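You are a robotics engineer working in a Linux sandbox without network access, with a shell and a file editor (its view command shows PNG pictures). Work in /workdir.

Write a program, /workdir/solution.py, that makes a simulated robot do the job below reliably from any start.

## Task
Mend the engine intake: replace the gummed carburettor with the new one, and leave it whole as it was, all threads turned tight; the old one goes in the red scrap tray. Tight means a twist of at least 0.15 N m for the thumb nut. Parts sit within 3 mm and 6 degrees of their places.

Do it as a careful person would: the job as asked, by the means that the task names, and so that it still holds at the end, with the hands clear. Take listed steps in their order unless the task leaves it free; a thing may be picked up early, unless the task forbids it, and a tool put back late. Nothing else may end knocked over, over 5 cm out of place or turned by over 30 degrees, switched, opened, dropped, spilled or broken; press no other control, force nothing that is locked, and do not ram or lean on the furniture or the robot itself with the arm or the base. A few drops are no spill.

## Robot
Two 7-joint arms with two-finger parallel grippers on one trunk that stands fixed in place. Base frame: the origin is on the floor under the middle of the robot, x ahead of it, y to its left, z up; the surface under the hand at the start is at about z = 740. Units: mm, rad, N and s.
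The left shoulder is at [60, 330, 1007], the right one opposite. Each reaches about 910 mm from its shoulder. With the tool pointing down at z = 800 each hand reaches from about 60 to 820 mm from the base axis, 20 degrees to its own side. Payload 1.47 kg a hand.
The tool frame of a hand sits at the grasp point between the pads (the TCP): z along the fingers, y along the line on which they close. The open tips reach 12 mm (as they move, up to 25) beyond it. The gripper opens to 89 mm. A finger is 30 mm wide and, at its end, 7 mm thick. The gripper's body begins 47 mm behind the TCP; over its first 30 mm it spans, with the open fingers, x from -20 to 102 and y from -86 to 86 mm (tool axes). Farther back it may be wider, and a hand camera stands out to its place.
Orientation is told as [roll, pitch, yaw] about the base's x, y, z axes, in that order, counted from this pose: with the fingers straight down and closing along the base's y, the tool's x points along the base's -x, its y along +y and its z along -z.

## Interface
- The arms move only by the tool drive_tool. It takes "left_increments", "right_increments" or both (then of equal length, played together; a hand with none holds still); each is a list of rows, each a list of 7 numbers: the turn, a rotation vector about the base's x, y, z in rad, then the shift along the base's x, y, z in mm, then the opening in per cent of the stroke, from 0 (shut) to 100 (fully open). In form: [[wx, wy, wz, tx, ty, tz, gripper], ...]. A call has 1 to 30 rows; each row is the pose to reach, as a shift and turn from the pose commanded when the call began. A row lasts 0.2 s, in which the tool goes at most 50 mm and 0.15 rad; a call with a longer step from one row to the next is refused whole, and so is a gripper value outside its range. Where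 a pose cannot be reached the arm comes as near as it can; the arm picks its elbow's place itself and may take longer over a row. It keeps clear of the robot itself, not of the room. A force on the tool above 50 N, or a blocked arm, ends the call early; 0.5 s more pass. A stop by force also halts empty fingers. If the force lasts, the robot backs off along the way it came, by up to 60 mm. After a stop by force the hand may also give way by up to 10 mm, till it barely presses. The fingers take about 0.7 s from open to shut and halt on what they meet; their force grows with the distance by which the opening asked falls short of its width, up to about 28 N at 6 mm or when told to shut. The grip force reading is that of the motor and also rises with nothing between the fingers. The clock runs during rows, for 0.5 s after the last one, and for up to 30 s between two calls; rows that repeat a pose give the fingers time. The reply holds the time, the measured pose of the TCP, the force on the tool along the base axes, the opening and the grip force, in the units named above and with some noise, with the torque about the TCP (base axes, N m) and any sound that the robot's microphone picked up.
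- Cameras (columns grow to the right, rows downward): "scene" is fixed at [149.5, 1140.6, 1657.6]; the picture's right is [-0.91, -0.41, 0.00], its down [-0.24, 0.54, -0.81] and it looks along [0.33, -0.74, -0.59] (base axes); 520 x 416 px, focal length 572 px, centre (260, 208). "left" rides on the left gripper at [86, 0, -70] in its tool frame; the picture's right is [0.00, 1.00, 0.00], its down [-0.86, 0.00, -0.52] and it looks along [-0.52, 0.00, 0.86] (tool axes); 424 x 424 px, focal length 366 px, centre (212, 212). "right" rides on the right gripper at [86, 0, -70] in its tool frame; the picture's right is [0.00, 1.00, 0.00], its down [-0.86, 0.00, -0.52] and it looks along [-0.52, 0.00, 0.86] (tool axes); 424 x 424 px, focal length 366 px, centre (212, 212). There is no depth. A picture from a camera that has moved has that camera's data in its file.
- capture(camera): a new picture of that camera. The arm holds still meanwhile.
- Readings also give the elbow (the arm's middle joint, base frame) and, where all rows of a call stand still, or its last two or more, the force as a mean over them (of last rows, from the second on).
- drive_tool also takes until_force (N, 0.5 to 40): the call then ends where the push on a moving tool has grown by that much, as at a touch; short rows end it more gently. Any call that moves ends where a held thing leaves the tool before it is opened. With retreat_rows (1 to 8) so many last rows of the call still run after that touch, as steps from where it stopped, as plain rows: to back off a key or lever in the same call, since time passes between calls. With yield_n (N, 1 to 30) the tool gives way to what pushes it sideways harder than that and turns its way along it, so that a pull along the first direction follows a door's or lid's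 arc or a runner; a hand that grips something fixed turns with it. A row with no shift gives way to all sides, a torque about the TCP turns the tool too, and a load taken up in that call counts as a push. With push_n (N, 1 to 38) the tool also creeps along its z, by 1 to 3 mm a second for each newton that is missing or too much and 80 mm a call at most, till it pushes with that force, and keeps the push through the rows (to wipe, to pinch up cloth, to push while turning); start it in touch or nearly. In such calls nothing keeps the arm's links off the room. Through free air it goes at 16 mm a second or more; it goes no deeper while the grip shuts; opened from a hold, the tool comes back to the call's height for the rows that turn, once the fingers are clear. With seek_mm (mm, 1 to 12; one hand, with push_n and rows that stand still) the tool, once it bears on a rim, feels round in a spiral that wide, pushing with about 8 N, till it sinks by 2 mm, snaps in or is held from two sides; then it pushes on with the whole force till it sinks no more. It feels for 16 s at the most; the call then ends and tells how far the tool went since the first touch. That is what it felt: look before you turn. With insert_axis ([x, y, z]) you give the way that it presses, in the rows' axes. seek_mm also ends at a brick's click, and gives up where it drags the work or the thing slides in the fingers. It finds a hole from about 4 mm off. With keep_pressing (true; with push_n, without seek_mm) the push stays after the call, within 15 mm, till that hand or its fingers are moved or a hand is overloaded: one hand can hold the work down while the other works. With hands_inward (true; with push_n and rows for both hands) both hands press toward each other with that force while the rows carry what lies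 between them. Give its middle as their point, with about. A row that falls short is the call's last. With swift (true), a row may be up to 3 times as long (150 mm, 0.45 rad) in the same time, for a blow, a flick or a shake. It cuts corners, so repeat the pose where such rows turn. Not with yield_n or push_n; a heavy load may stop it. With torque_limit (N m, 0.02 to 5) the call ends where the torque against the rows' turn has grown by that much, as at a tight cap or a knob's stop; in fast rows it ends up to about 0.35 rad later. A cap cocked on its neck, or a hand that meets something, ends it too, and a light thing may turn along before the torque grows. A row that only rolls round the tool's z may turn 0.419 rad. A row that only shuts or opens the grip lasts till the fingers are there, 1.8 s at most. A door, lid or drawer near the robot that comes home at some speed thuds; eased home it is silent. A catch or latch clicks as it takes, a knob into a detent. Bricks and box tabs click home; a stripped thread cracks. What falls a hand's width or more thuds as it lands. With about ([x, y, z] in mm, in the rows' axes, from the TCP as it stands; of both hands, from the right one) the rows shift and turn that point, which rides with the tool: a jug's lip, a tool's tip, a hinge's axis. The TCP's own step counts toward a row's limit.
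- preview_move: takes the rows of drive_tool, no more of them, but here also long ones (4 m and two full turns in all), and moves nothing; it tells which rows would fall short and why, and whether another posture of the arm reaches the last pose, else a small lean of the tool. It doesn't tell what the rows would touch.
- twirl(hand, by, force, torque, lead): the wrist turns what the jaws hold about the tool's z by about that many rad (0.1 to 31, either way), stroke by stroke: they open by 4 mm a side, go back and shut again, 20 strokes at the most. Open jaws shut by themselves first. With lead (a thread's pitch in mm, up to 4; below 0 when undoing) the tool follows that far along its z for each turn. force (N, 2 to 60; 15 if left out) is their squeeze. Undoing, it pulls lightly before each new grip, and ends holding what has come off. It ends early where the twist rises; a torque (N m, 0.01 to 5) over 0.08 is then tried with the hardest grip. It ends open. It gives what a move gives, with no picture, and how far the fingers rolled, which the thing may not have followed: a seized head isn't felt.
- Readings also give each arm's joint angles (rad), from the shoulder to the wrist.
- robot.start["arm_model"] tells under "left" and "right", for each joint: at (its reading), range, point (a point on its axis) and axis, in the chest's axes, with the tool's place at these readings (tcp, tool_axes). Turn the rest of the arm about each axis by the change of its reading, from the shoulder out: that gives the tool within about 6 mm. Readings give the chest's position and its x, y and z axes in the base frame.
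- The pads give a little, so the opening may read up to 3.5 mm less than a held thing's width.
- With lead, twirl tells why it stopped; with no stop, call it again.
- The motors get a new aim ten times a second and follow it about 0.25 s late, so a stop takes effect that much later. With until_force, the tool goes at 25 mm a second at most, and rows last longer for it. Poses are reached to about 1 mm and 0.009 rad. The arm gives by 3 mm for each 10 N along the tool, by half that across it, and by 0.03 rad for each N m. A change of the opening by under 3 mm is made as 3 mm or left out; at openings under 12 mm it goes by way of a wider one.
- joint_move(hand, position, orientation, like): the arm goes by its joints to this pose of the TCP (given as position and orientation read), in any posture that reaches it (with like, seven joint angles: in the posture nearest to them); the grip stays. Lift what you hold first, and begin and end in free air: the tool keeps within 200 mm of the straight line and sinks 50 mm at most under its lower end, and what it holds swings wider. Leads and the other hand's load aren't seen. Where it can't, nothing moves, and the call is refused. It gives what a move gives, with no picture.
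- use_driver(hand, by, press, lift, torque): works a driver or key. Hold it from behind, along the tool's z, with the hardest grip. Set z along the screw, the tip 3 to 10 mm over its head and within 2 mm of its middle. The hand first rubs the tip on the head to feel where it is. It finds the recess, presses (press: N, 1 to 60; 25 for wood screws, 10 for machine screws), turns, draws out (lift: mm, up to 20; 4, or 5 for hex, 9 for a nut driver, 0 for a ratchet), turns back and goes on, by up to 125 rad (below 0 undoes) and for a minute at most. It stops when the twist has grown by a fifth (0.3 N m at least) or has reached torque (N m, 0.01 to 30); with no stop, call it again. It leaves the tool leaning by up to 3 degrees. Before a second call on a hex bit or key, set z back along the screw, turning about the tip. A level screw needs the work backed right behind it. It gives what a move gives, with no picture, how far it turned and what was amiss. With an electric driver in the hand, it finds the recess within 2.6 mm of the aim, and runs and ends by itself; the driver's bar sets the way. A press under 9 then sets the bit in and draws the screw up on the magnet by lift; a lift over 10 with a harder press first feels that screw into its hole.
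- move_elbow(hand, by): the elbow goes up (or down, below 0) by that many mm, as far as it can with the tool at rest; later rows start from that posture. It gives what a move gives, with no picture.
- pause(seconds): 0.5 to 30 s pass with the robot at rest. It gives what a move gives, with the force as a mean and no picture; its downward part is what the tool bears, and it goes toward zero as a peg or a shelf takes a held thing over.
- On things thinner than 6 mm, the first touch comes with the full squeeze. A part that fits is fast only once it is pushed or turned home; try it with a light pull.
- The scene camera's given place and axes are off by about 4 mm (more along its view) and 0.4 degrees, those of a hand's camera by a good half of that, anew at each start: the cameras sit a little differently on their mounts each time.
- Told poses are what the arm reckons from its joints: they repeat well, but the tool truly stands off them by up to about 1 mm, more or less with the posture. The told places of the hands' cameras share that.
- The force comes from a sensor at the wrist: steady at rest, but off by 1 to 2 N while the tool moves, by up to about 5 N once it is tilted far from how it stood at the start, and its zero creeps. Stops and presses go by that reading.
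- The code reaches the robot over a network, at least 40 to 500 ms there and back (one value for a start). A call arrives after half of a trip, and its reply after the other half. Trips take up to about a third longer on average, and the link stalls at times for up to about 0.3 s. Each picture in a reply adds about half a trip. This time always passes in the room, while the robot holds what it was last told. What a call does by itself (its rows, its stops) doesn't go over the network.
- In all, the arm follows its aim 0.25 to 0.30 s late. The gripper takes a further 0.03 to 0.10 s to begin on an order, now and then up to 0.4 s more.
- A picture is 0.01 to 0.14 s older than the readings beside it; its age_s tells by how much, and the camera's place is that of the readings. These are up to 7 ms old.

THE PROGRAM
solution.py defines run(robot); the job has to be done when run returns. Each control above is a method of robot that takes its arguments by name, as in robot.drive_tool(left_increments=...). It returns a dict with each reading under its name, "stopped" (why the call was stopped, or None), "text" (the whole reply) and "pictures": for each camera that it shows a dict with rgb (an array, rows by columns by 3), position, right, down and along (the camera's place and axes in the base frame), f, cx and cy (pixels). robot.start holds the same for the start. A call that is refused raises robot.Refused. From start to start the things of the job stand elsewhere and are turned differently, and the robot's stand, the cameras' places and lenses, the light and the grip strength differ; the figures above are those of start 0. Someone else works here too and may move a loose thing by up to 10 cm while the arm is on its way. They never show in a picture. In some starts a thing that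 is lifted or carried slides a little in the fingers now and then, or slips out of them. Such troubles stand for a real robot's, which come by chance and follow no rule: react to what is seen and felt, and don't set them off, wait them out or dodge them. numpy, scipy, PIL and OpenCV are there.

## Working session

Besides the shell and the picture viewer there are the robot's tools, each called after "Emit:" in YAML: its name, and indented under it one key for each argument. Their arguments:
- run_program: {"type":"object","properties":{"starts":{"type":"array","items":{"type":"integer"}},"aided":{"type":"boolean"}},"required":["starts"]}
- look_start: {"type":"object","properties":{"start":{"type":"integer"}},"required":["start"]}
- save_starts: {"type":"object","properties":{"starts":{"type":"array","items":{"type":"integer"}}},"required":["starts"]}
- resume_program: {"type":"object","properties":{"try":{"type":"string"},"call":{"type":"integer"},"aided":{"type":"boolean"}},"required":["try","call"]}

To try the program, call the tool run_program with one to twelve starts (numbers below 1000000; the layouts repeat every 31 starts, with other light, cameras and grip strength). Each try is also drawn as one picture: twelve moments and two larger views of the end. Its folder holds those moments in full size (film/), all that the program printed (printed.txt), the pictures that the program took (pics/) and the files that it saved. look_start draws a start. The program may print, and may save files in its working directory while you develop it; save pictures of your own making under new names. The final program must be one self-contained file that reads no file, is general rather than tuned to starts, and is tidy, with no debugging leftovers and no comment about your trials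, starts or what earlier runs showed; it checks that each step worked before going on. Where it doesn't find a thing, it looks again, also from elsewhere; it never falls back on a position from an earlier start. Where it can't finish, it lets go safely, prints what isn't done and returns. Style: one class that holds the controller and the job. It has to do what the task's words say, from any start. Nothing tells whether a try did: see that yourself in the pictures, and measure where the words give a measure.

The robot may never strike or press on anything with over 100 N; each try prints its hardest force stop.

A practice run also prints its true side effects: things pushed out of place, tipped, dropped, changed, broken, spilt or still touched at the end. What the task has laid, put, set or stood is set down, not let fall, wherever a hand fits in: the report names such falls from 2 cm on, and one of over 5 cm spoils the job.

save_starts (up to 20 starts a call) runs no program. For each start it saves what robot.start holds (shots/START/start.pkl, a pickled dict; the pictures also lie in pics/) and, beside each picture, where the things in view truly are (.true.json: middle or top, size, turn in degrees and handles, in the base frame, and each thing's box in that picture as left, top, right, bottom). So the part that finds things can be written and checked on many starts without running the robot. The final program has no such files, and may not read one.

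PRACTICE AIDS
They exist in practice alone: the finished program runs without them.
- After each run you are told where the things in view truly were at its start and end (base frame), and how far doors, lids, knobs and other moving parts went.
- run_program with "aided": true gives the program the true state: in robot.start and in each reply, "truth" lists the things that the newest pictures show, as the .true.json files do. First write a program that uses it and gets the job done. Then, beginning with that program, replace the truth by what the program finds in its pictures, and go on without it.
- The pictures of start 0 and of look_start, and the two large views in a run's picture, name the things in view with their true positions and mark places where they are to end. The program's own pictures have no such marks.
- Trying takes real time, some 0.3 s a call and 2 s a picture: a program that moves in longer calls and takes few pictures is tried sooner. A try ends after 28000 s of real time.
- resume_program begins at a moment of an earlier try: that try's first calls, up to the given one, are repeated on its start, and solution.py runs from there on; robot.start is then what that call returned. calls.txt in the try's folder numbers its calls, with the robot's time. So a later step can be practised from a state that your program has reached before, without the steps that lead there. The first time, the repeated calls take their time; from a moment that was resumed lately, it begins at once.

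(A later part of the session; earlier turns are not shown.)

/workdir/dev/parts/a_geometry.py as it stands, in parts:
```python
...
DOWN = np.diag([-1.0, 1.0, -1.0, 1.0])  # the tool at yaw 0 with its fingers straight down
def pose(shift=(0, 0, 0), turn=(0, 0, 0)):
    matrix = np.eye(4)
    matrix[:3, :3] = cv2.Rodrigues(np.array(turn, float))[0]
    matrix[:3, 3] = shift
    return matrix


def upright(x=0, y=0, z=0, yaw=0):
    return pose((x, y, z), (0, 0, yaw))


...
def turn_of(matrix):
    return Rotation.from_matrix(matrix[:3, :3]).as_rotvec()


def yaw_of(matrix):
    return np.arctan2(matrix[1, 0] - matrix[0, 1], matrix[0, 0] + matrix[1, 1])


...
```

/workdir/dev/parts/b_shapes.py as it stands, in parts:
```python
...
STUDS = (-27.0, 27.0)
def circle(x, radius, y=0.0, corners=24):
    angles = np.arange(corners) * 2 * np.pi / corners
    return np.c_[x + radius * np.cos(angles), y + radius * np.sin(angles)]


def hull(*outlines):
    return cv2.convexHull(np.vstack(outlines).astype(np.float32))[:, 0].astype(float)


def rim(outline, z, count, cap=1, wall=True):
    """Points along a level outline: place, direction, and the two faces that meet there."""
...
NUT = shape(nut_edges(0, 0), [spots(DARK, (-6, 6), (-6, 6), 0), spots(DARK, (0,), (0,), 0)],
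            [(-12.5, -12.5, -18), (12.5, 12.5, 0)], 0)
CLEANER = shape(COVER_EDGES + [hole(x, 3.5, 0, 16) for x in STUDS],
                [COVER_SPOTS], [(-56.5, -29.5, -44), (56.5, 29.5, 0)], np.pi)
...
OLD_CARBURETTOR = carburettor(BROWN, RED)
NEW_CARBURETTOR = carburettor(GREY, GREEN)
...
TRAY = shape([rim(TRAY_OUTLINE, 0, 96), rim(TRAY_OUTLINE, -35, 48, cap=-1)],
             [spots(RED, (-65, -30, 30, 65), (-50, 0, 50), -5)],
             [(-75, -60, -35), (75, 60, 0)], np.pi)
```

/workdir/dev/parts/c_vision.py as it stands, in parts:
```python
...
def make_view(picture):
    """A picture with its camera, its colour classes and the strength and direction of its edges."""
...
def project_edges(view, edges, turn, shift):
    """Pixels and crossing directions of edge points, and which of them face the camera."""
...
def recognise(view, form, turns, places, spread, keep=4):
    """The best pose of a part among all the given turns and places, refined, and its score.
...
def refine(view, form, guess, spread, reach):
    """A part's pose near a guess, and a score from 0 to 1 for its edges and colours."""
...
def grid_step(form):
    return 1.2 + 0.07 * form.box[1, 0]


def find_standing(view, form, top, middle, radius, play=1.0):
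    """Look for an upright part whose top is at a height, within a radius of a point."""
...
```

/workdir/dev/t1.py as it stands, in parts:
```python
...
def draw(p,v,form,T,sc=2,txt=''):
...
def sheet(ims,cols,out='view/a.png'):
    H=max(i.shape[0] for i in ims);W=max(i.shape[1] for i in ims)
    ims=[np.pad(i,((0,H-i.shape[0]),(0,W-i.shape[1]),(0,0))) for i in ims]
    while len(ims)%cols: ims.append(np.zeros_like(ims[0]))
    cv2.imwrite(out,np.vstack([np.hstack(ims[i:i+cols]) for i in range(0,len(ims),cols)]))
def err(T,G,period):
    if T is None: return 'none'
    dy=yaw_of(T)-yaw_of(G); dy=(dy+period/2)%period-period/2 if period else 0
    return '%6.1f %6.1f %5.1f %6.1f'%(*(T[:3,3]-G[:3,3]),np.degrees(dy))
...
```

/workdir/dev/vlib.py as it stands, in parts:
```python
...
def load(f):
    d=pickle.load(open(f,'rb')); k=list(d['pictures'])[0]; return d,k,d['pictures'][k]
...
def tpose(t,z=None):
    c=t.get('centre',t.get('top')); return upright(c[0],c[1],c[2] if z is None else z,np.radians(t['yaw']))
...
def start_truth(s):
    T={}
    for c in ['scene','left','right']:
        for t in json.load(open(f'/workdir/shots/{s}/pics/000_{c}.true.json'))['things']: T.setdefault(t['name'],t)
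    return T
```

View /workdir/view/a.png

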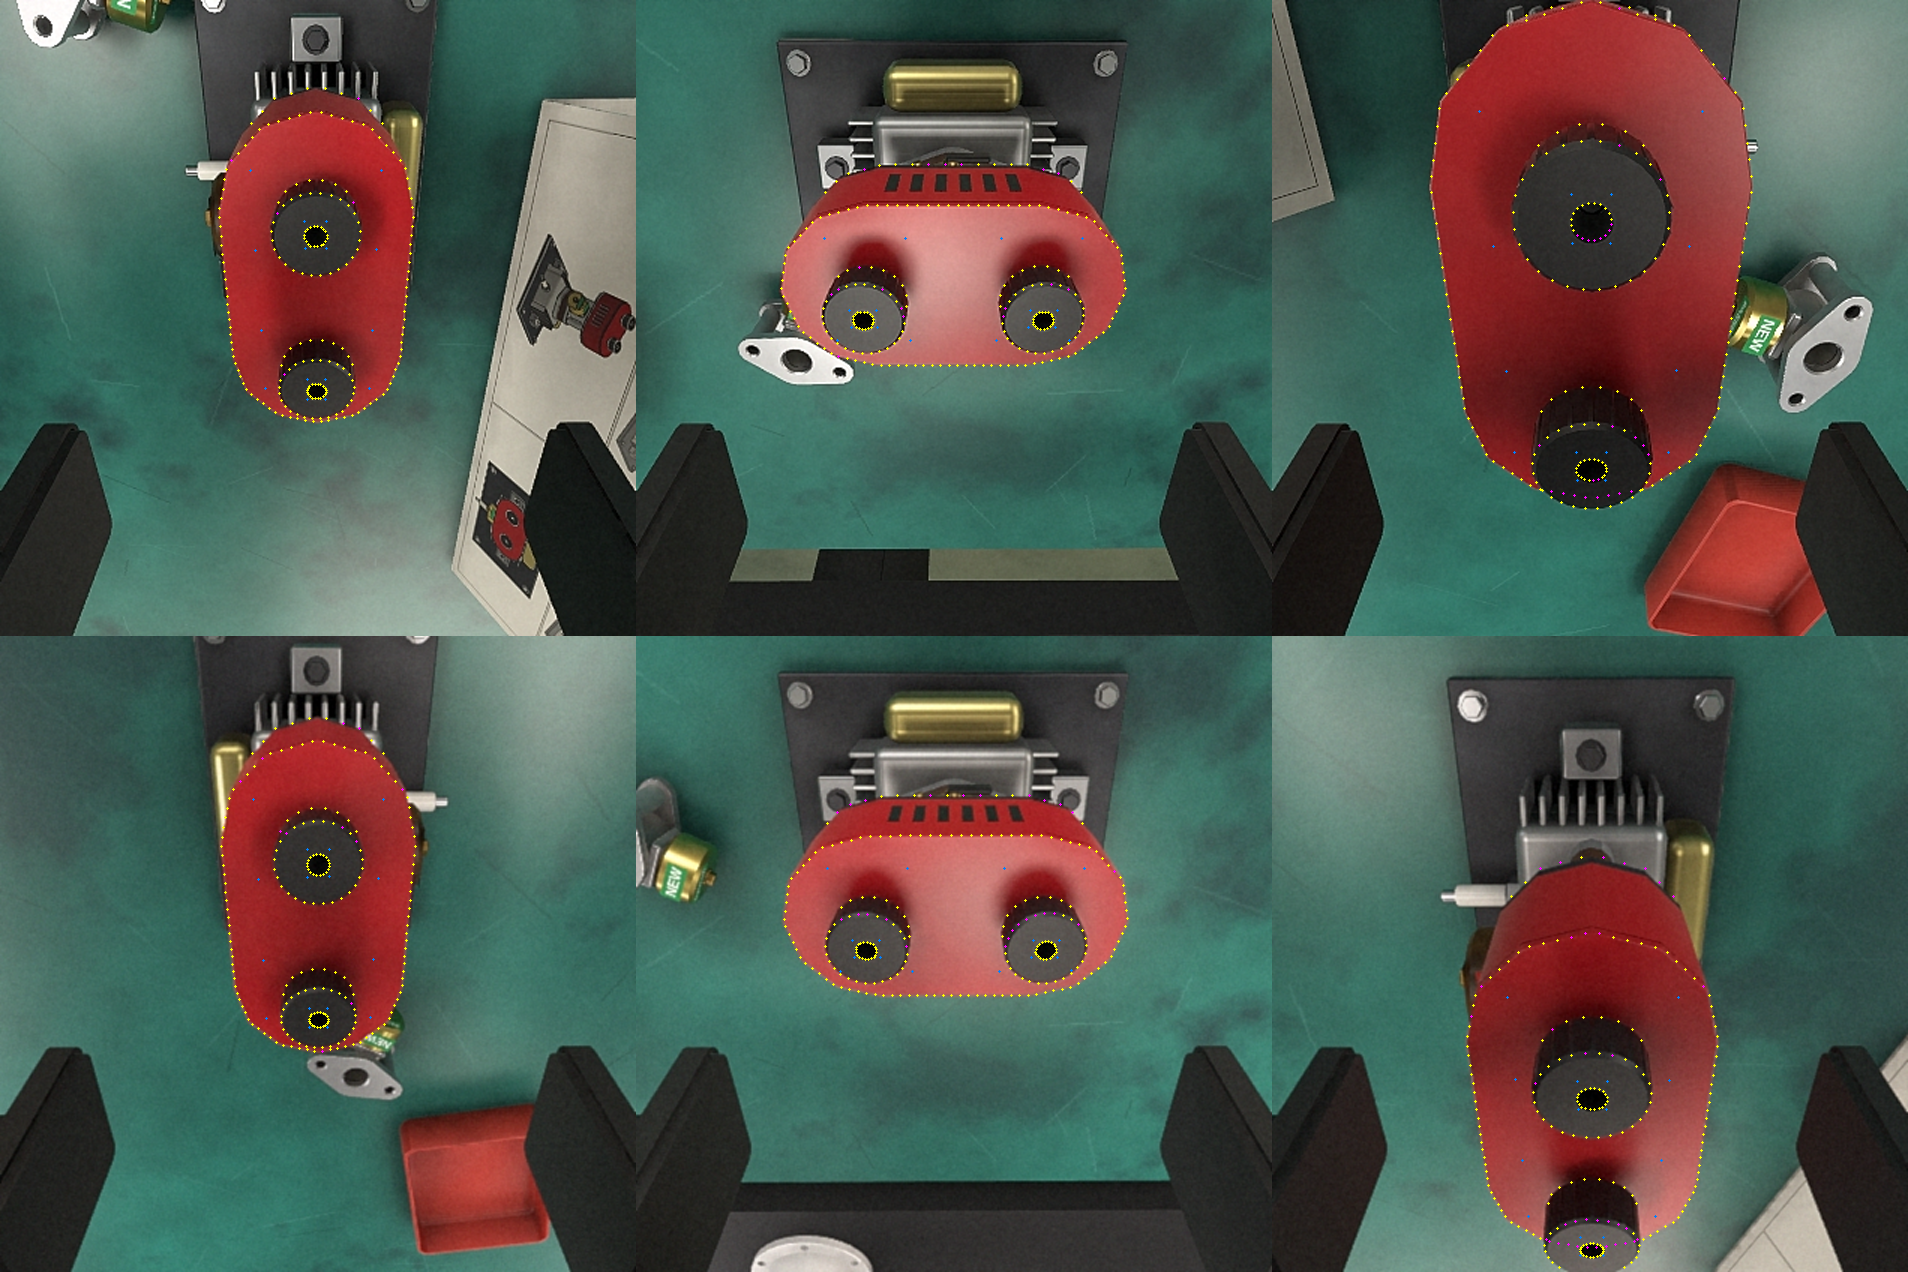

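```bash
cd /workdir && cat >> dev/parts/c_vision.py <<'E'
def find_held(view, form, tool, expected):
    """Look for a part between the pads, where it may have slid and swung from its expected pose."""
    step = 0.6 * grid_step(form)
    slides = [(x, 0, z) for x in np.arange(-3, 4) * step for z in np.arange(-3, 7) * step]
    places = expected[:3, 3] + np.array(slides) @ tool[:3, :3].T
    turns = [pose(turn=tool[:3, 1] * swing) @ expected for swing in np.arange(-5, 6) * 0.1]
    spread = (5, 5, 5, 0.1, 0.1, 0.1)
    return max(recognise(view, form, turns, places, spread), refine(view, form, expected, spread, 4),
               key=lambda candidate: candidate[1])


E
cat > dev/t3.py <<'E'
import sys; sys.path.insert(0,'/workdir/dev')
from t1 import *
M=np.eye(4); M[:3,:3]=Rotation.from_matrix(np.array([[0,1,0],[-0.856,0,-0.517],[-0.517,0,0.856]]).T).as_matrix(); M[:3,3]=[85.7,0,-69.7]
ims=[]
cases=[('009_start0/'+n,OLD_CARBURETTOR,upright(0,0,11,-np.pi/2)@DOWN) for n in('a2','a4','b3','d0')]+[('009_start0/'+n,NEW_CARBURETTOR,upright(0,0,11,-np.pi/2)@DOWN) for n in('e2','e3')]
cases+=[(n,CLEANER,upright(0,0,-24.3)@DOWN) for n in('008_start0/u2','008_start0/u4','010_start0/a1','010_start0/a3')]
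cases+=[(n,NUT,upright(0,0,11)@DOWN) for n in('005_start0/n0_2','005_start0/n0_4','010_start0/n0_1','010_start0/n0_2','010_start0/n1_2')]
for n,form,grip in cases:
    d,k,p=load(f'runs/{n}.pkl'); v=make_view(p); tool=v.pose@inv(M); E=tool@inv(grip)
    for off in [(0,0,0,0,0,0),(3,0,-4,0,0.25,0)]:
        t0=time.time(); T,sc=find_held(v,form,tool,tool@pose(off[:3],off[3:])@inv(grip)); D=inv(E)@T
        print(n,np.round(D[:3,3],2),np.round(np.degrees(turn_of(D)),2),'%.2f %.1fs'%(sc,time.time()-t0))
    ims.append(draw(p,v,form,T,1.6,n)[200:,100:-100])
sheet(ims,4)
ims=[]
cases=[('008_start0/u6',CLEANER,784),('008_start0/u0',CLEANER,910),('008_start0/c0',OLD_CARBURETTOR,866),('008_start0/c1',OLD_CARBURETTOR,866),('009_start0/a0',OLD_CARBURETTOR,866),('009_start0/d1',OLD_CARBURETTOR,794),('009_start0/d1',TRAY,775),('009_start0/e0',NEW_CARBURETTOR,790),('009_start0/e0',NUT,758),('009_start0/e0',CLEANER,784),('010_start0/a0',NEW_CARBURETTOR,866),('010_start0/n1_0',NUT,758),('010_start0/a0',NUT,758),('004_start0/c0',NEW_CARBURETTOR,790),('004_start0/c1',NEW_CARBURETTOR,790)]
for n,form,z in cases:
    d,k,p=load(f'runs/{n}.pkl'); v=make_view(p); t0=time.time(); T,sc=find_standing(v,form,z,v.pose[:2,3],400)
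    print(n,np.round(T[:3,3],1),round(np.degrees(yaw_of(T)),1),'%.2f %.1fs'%(sc,time.time()-t0)); ims.append(draw(p,v,form,T,1,n))
sheet(ims,5,'view/b.png')
for f in sorted(glob.glob('runs/013*/[ct]*.pkl')):
    d,k,p=load(f); v=make_view(p); t=start_truth(int(f.split('start')[1].split('/')[0]))
    form,G=(TRAY,tpose(t['red scrap tray'],775)) if '/t' in f else (NEW_CARBURETTOR,tpose(t['new carburettor'])@pose((0,9,25)))
    t0=time.time(); T,sc=find_standing(v,form,G[2,3],G[:2,3]+3,300); print(f,err(T,G,form.period),'%.2f %.1fs'%(sc,time.time()-t0))
E
python3 dev/t3.py
```

```text
009_start0/a2 [ 1.89 -2.06 -3.43] [-1.5  -0.01 -0.07] 0.55 0.1s
009_start0/a2 [ 1.9  -2.07 -3.43] [-1.51 -0.02 -0.07] 0.55 0.1s
009_start0/a4 [ 1.91 -2.34 -3.67] [-1.85 -0.12  0.16] 0.63 0.1s
009_start0/a4 [ 1.91 -2.32 -3.66] [-1.83 -0.12  0.15] 0.63 0.1s
009_start0/b3 [ 1.89 -2.28 -3.56] [-1.92  0.    0.03] 0.63 0.1s
009_start0/b3 [ 1.89 -2.27 -3.55] [-1.92  0.    0.03] 0.63 0.1s
009_start0/d0 [ 1.87 -2.3  -2.73] [-0.23 -0.33  0.31] 0.64 0.1s
009_start0/d0 [ 1.87 -2.27 -2.7 ] [-0.2  -0.33  0.3 ] 0.64 0.1s
009_start0/e2 [ 1.96 -3.04 -4.14] [-1.77 -0.08 -0.75] 0.64 0.1s
009_start0/e2 [ 1.96 -3.03 -4.13] [-1.76 -0.08 -0.75] 0.64 0.1s
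009_start0/e3 [ 1.87 -3.07 -4.04] [-1.49 -0.42 -0.24] 0.63 0.1s
009_start0/e3 [ 1.49 -1.3  -2.35] [-0.11  0.66 -1.98] 0.50 0.1s
008_start0/u2 [-0.05  0.31  0.44] [-0.8  -0.56 -0.61] 0.34 0.1s
008_start0/u2 [ 2.91  2.13 -2.59] [-0.66 -0.67 -0.73] 0.55 0.1s
008_start0/u4 [-0.48  0.3  -0.2 ] [0.21 1.24 0.17] 0.32 0.1s
008_start0/u4 [ 3.08  2.15 -2.84] [-0.08 -0.64 -0.59] 0.64 0.1s
010_start0/a1 [ 0.07  1.6  -4.46] [ 0.35  3.16 -0.17] 0.46 0.1s
010_start0/a1 [ 2.5   1.53 -3.92] [ 0.97 -1.55 -0.67] 0.60 0.1s
010_start0/a3 [ 1.14  1.93 -3.25] [-0.16 -2.    0.27] 0.58 0.1s
010_start0/a3 [ 2.18  1.8  -4.25] [ 0.23 -0.59 -0.22] 0.62 0.1s
005_start0/n0_2 [ 2.43  1.92 -1.2 ] [ 0.17 -0.22  2.83] 0.76 0.1s
005_start0/n0_2 [ 2.4   1.92 -1.16] [ 0.14 -0.12  2.74] 0.76 0.1s
005_start0/n0_4 [ 2.39  1.95 -1.72] [ 0.19 -1.99  4.66] 0.80 0.1s
005_start0/n0_4 [ 2.37  1.95 -1.69] [ 0.17 -1.95  4.21] 0.79 0.1s
010_start0/n0_1 [ 1.2   1.82 -1.09] [ 0.86 -0.74  2.07] 0.69 0.1s
010_start0/n0_1 [ 1.15  1.81 -1.05] [ 0.91 -0.71  2.  ] 0.69 0.1s
010_start0/n0_2 [ 2.39  1.84 -1.46] [ 1.07  3.64 -1.09] 0.77 0.1s
010_start0/n0_2 [ 2.27  1.84 -1.3 ] [ 1.02  4.15 -1.53] 0.77 0.1s
010_start0/n1_2 [ 1.9   1.9  -0.75] [ 0.35 -1.    2.26] 0.77 0.1s
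010_start0/n1_2 [ 1.9   1.89 -0.73] [ 0.49 -1.03  2.11] 0.76 0.1s
008_start0/u6 [418.  293.3 782.1] 90.2 0.76 0.1s
008_start0/u0 [618.2 132.8 907.5] 89.9 0.74 0.1s
008_start0/c0 [618.9 132.2 864.5] -89.7 0.65 0.2s
008_start0/c1 [618.  128.8 863. ] -90.2 0.68 0.1s
009_start0/a0 [618.4 128.6 863.3] -90.2 0.57 0.1s
009_start0/d1 [658.2 444.5 790.7] -90.0 0.77 0.2s
009_start0/d1 [648.7 445.  772.8] 92.8 0.79 0.1s
009_start0/e0 [556.3 299.1 787.1] -73.6 0.67 0.1s
009_start0/e0 [430.3 159.8 757.9] 0.0 0.82 0.2s
009_start0/e0 [421.8 289.5 784.1] 89.2 0.74 0.1s
010_start0/a0 [618.5 128.5 864.1] -90.6 0.76 0.2s
010_start0/n1_0 [429.7 159.4 757.7] 0.0 0.80 0.2s
010_start0/a0 [428.7  98.5 757.8] 0.0 0.82 0.2s
004_start0/c0 [560.  304.5 788.5] -73.7 0.71 0.1s
004_start0/c1 [561.8 301.8 788.6] -73.1 0.68 0.1s
runs/013_start10/c0.pkl    1.0    0.8   1.0   -0.1 0.82 0.2s
runs/013_start10/c1.pkl   -2.3    1.1   1.7   -0.1 0.86 0.2s
runs/013_start10/t0.pkl   -3.5    0.4   0.9    0.2 0.67 0.1s
runs/013_start10/t1.pkl    0.5    3.6   0.1   -0.3 0.67 0.1s
runs/013_start18/c0.pkl    3.1    0.2   0.9   -0.5 0.73 0.2s
runs/013_start18/c1.pkl    0.1    1.0   0.4   -0.3 0.79 0.1s
runs/013_start18/t0.pkl    3.9   -1.5  -2.6    0.3 0.85 0.1s
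runs/013_start18/t1.pkl   -0.5    2.9  -2.8    0.5 0.78 0.1s
runs/013_start22/c0.pkl   -1.0    0.1  -0.5    0.2 0.89 0.2s
runs/013_start22/c1.pkl   -0.2    0.1  -1.1   -0.4 0.82 0.2s
runs/013_start22/t0.pkl   -0.4    0.2  -2.5   -0.1 0.63 0.1s
runs/013_start22/t1.pkl    0.4    2.5  -1.3    0.1 0.68 0.2s
runs/013_start29/c0.pkl   -1.1    0.4  -2.6   -0.3 0.90 0.4s
runs/013_start29/c1.pkl    1.5    0.4  -1.9   -0.8 0.84 0.3s
runs/013_start29/t0.pkl   -2.2   -2.7  -0.5   -0.6 0.52 0.1s
runs/013_start29/t1.pkl    0.0   -2.0   0.8   -0.4 0.93 0.1s
runs/013_start3/c1.pkl  -26.5   -4.2   0.0   12.5 0.30 0.2s
runs/013_start3/t0.pkl    4.4   -0.8  -2.1   -0.2 0.89 0.1s
runs/013_start3/t1.pkl    2.3   -1.5  -2.5    0.0 0.87 0.1s
runs/013_start6/c0.pkl    1.5    1.0  -0.5    0.2 0.90 0.3s
runs/013_start6/c1.pkl   -0.1   -0.2  -0.6    0.4 0.91 0.3s
runs/013_start6/t0.pkl    2.6    0.4  -7.8   -0.3 0.81 0.1s
runs/013_start6/t1.pkl   -3.0    0.1  -2.5   -0.2 0.89 0.1s
```

View /workdir/view/a.png

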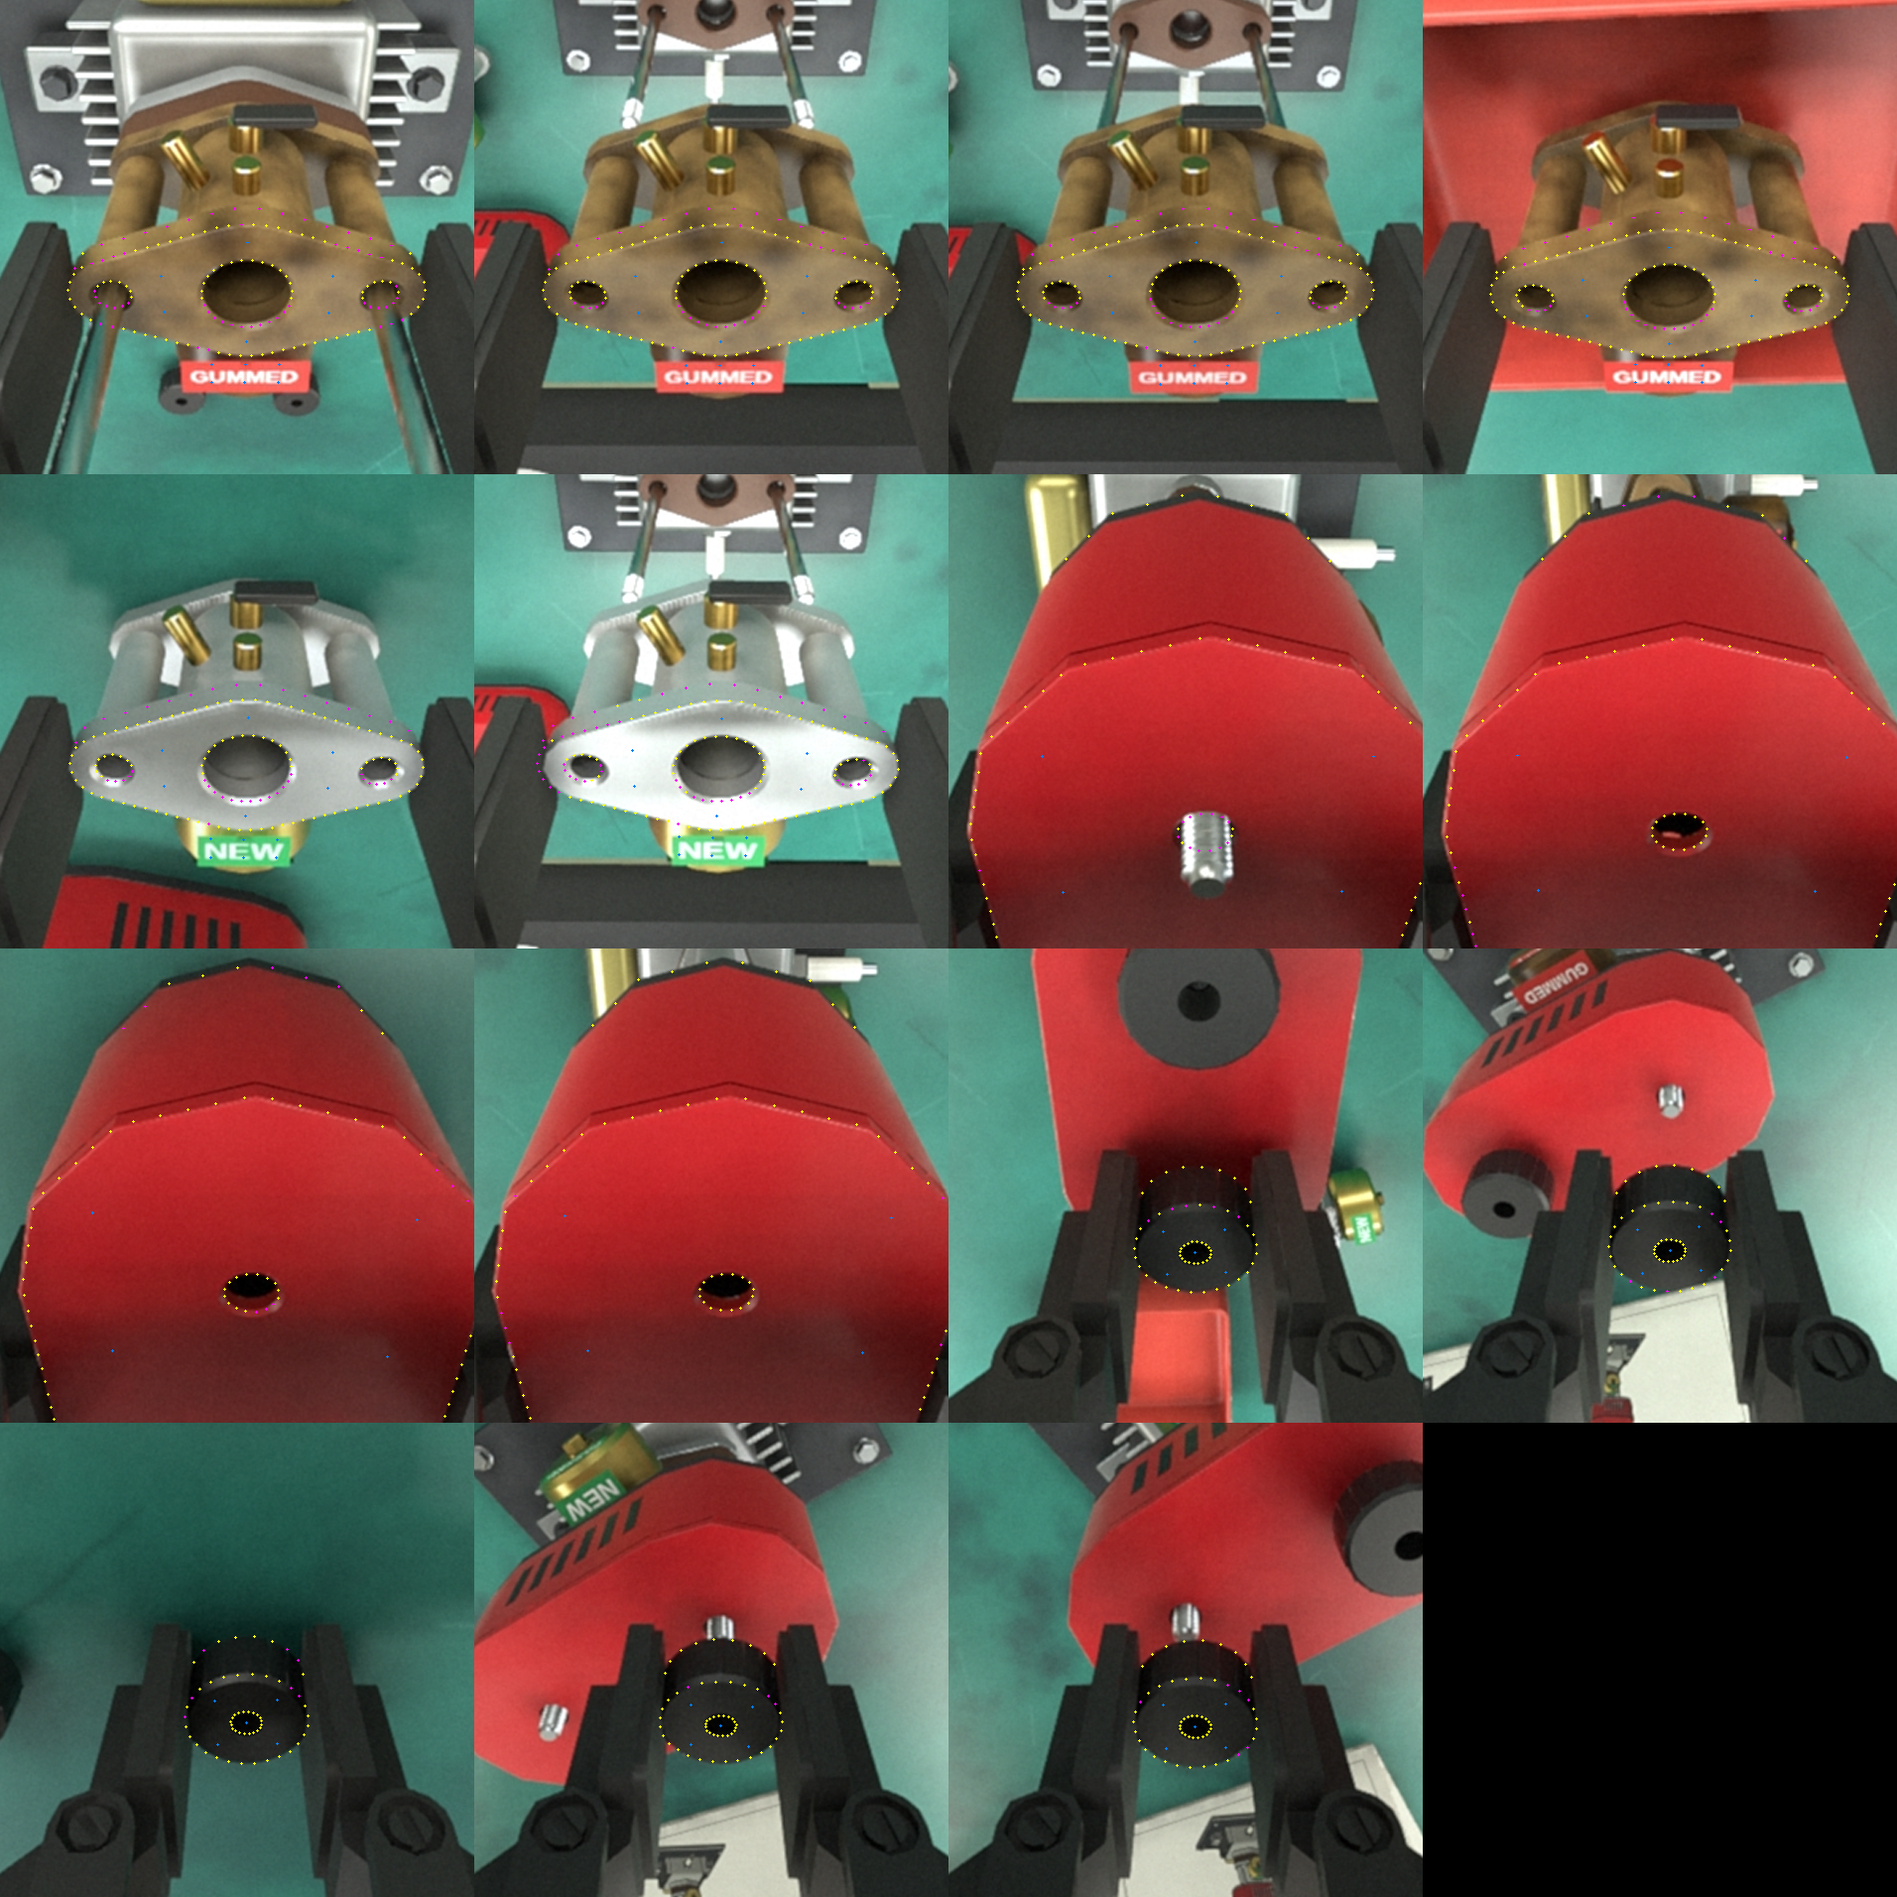

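View /workdir/view/b.png

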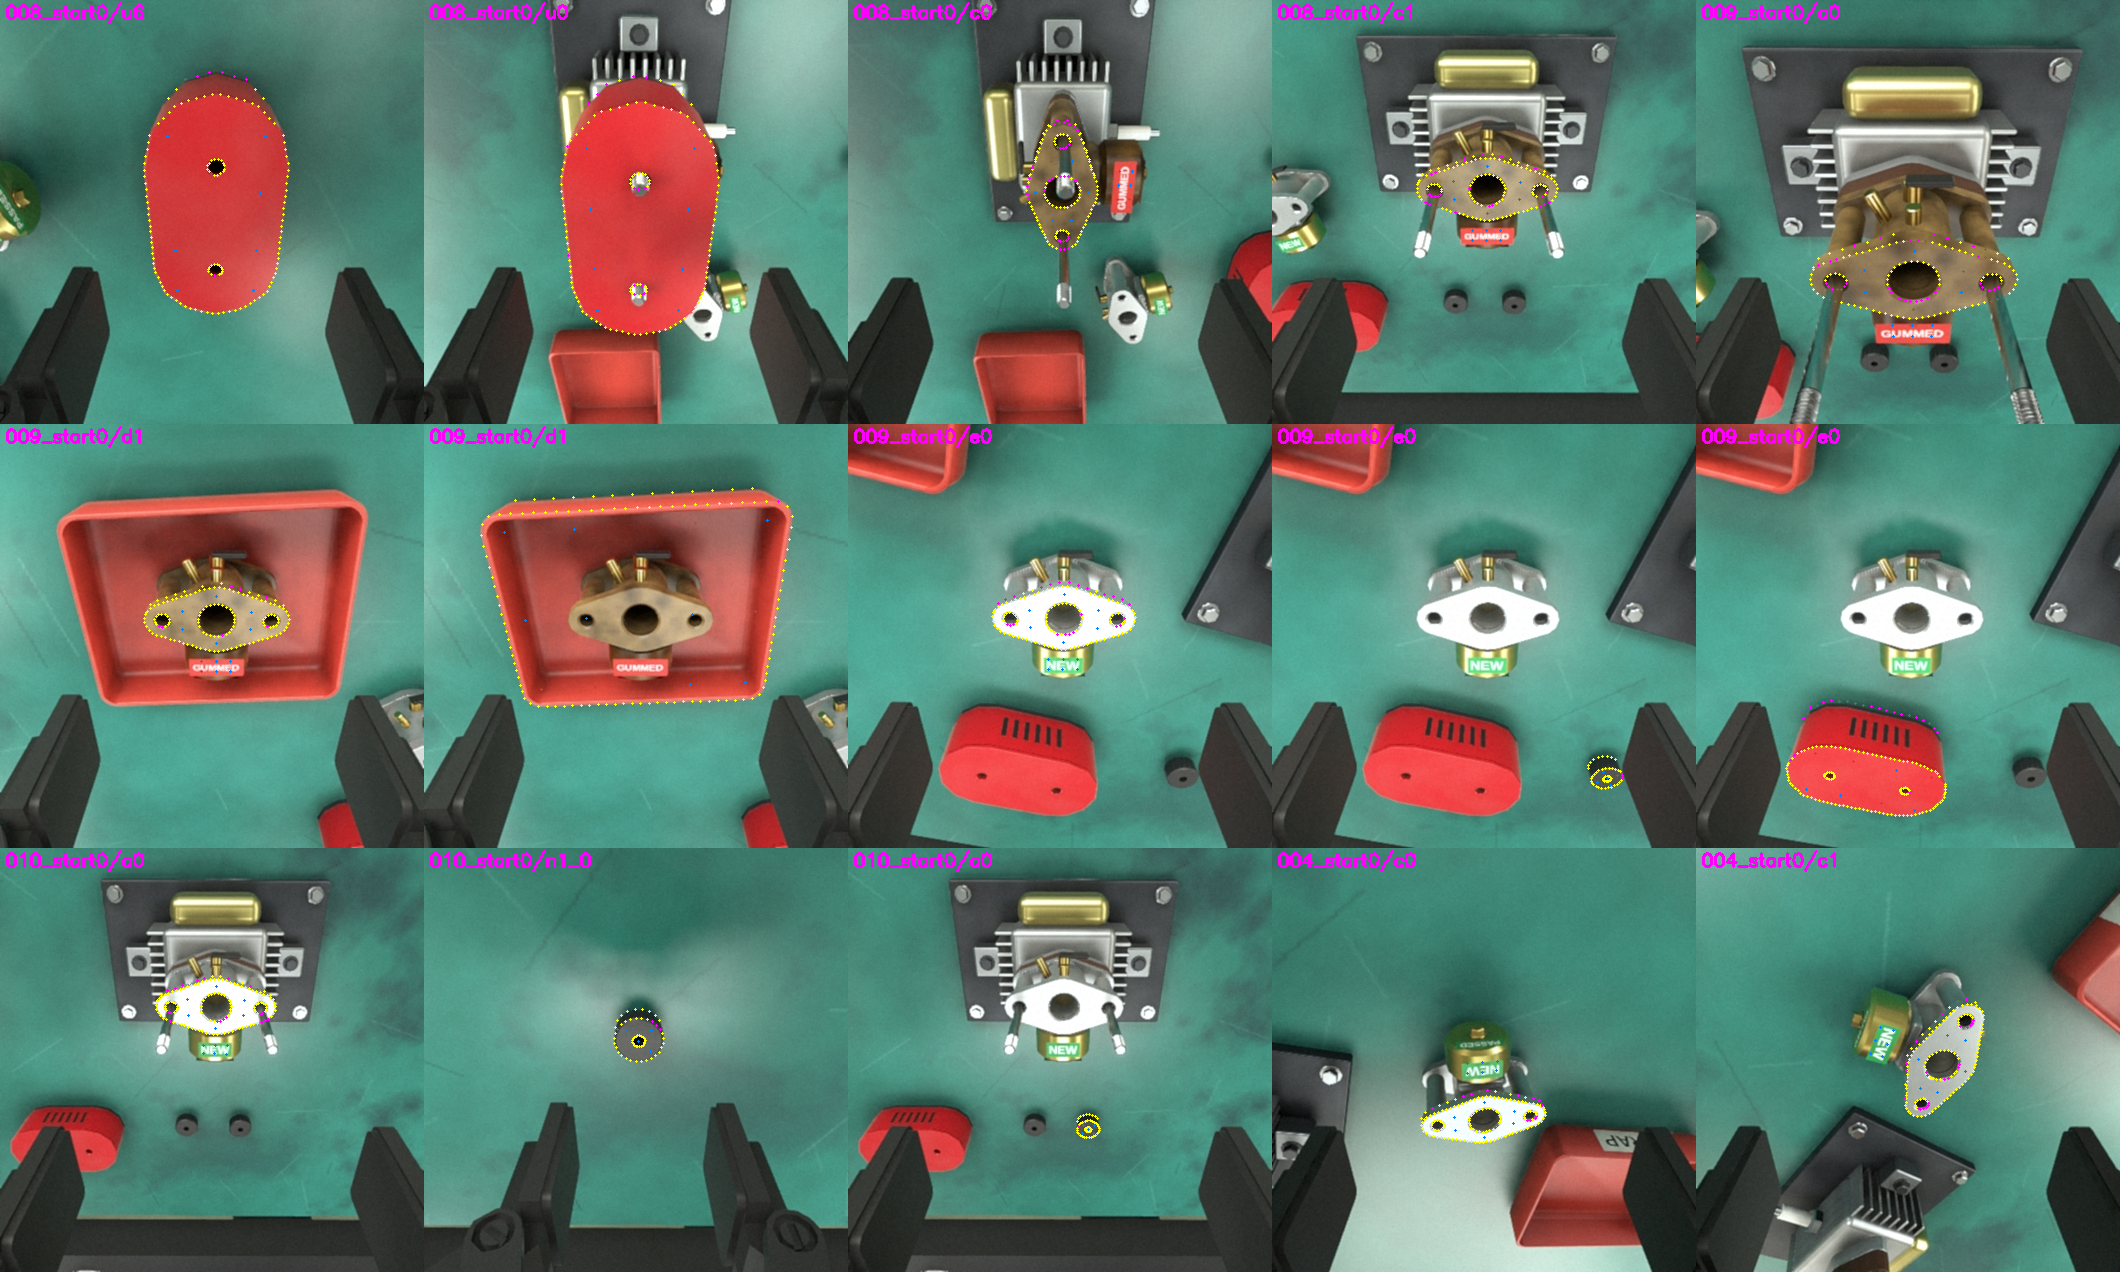

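```bash
cd /workdir && cat > dev/t4.py <<'E'
import sys; sys.path.insert(0,'/workdir/dev')
from t1 import *
M=np.eye(4); M[:3,:3]=Rotation.from_matrix(np.array([[0,1,0],[-0.856,0,-0.517],[-0.517,0,0.856]]).T).as_matrix(); M[:3,3]=[85.7,0,-69.7]
ims=[]
for n,form,grip,off,box in [('009_start0/e2',NEW_CARBURETTOR,upright(0,0,11,-np.pi/2)@DOWN,(2,-3,-4),(170,380,95,335)),('009_start0/b3',OLD_CARBURETTOR,upright(0,0,11,-np.pi/2)@DOWN,(2,-2.3,-3.5),(170,380,95,335)),('008_start0/u4',CLEANER,upright(0,0,-24.3)@DOWN,(3,2.1,-2.8),(120,380,140,380)),('005_start0/n0_4',NUT,upright(0,0,11)@DOWN,(2.4,2,-1.5),(200,380,100,340))]:
    d,k,p=load(f'runs/{n}.pkl'); v=make_view(p); tool=v.pose@inv(M); E=tool@inv(grip)@pose(off)
    T,sc=refine(v,form,E,(5,5,5,.1,.1,.1),2); print(sc)
    if form is NUT: p['rgb']=(255*(p['rgb']/255)**0.55).astype('u1')
    im=cv2.resize(p['rgb'][:,:,::-1],None,fx=4,fy=4,interpolation=cv2.INTER_CUBIC)
    E=form.edges
    if form in (NEW_CARBURETTOR,OLD_CARBURETTOR) if False else form.box[1,0]==36:
        o=hull(circle(0, 18), *(circle(x, 9) for x in STUDS)); E=np.concatenate([E,rim(o,-50,60,cap=-1),rim(o,-45,60,cap=-1)])
    seen=inv(v.pose)@T; at,ac,fc=project_edges(v,E,seen[:3,:3],seen[:3,3])
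    for a in at[fc]: cv2.circle(im,tuple(((a+0.5)*4).astype(int)),1,(255,0,255),-1)
    ims.append(im[box[0]*4:box[1]*4,box[2]*4:box[3]*4])
sheet(ims,2)
E
python3 dev/t4.py
```

```text
0.6362151291939521
0.6294562914520978
0.6096290266245361
0.7906608920118013
```

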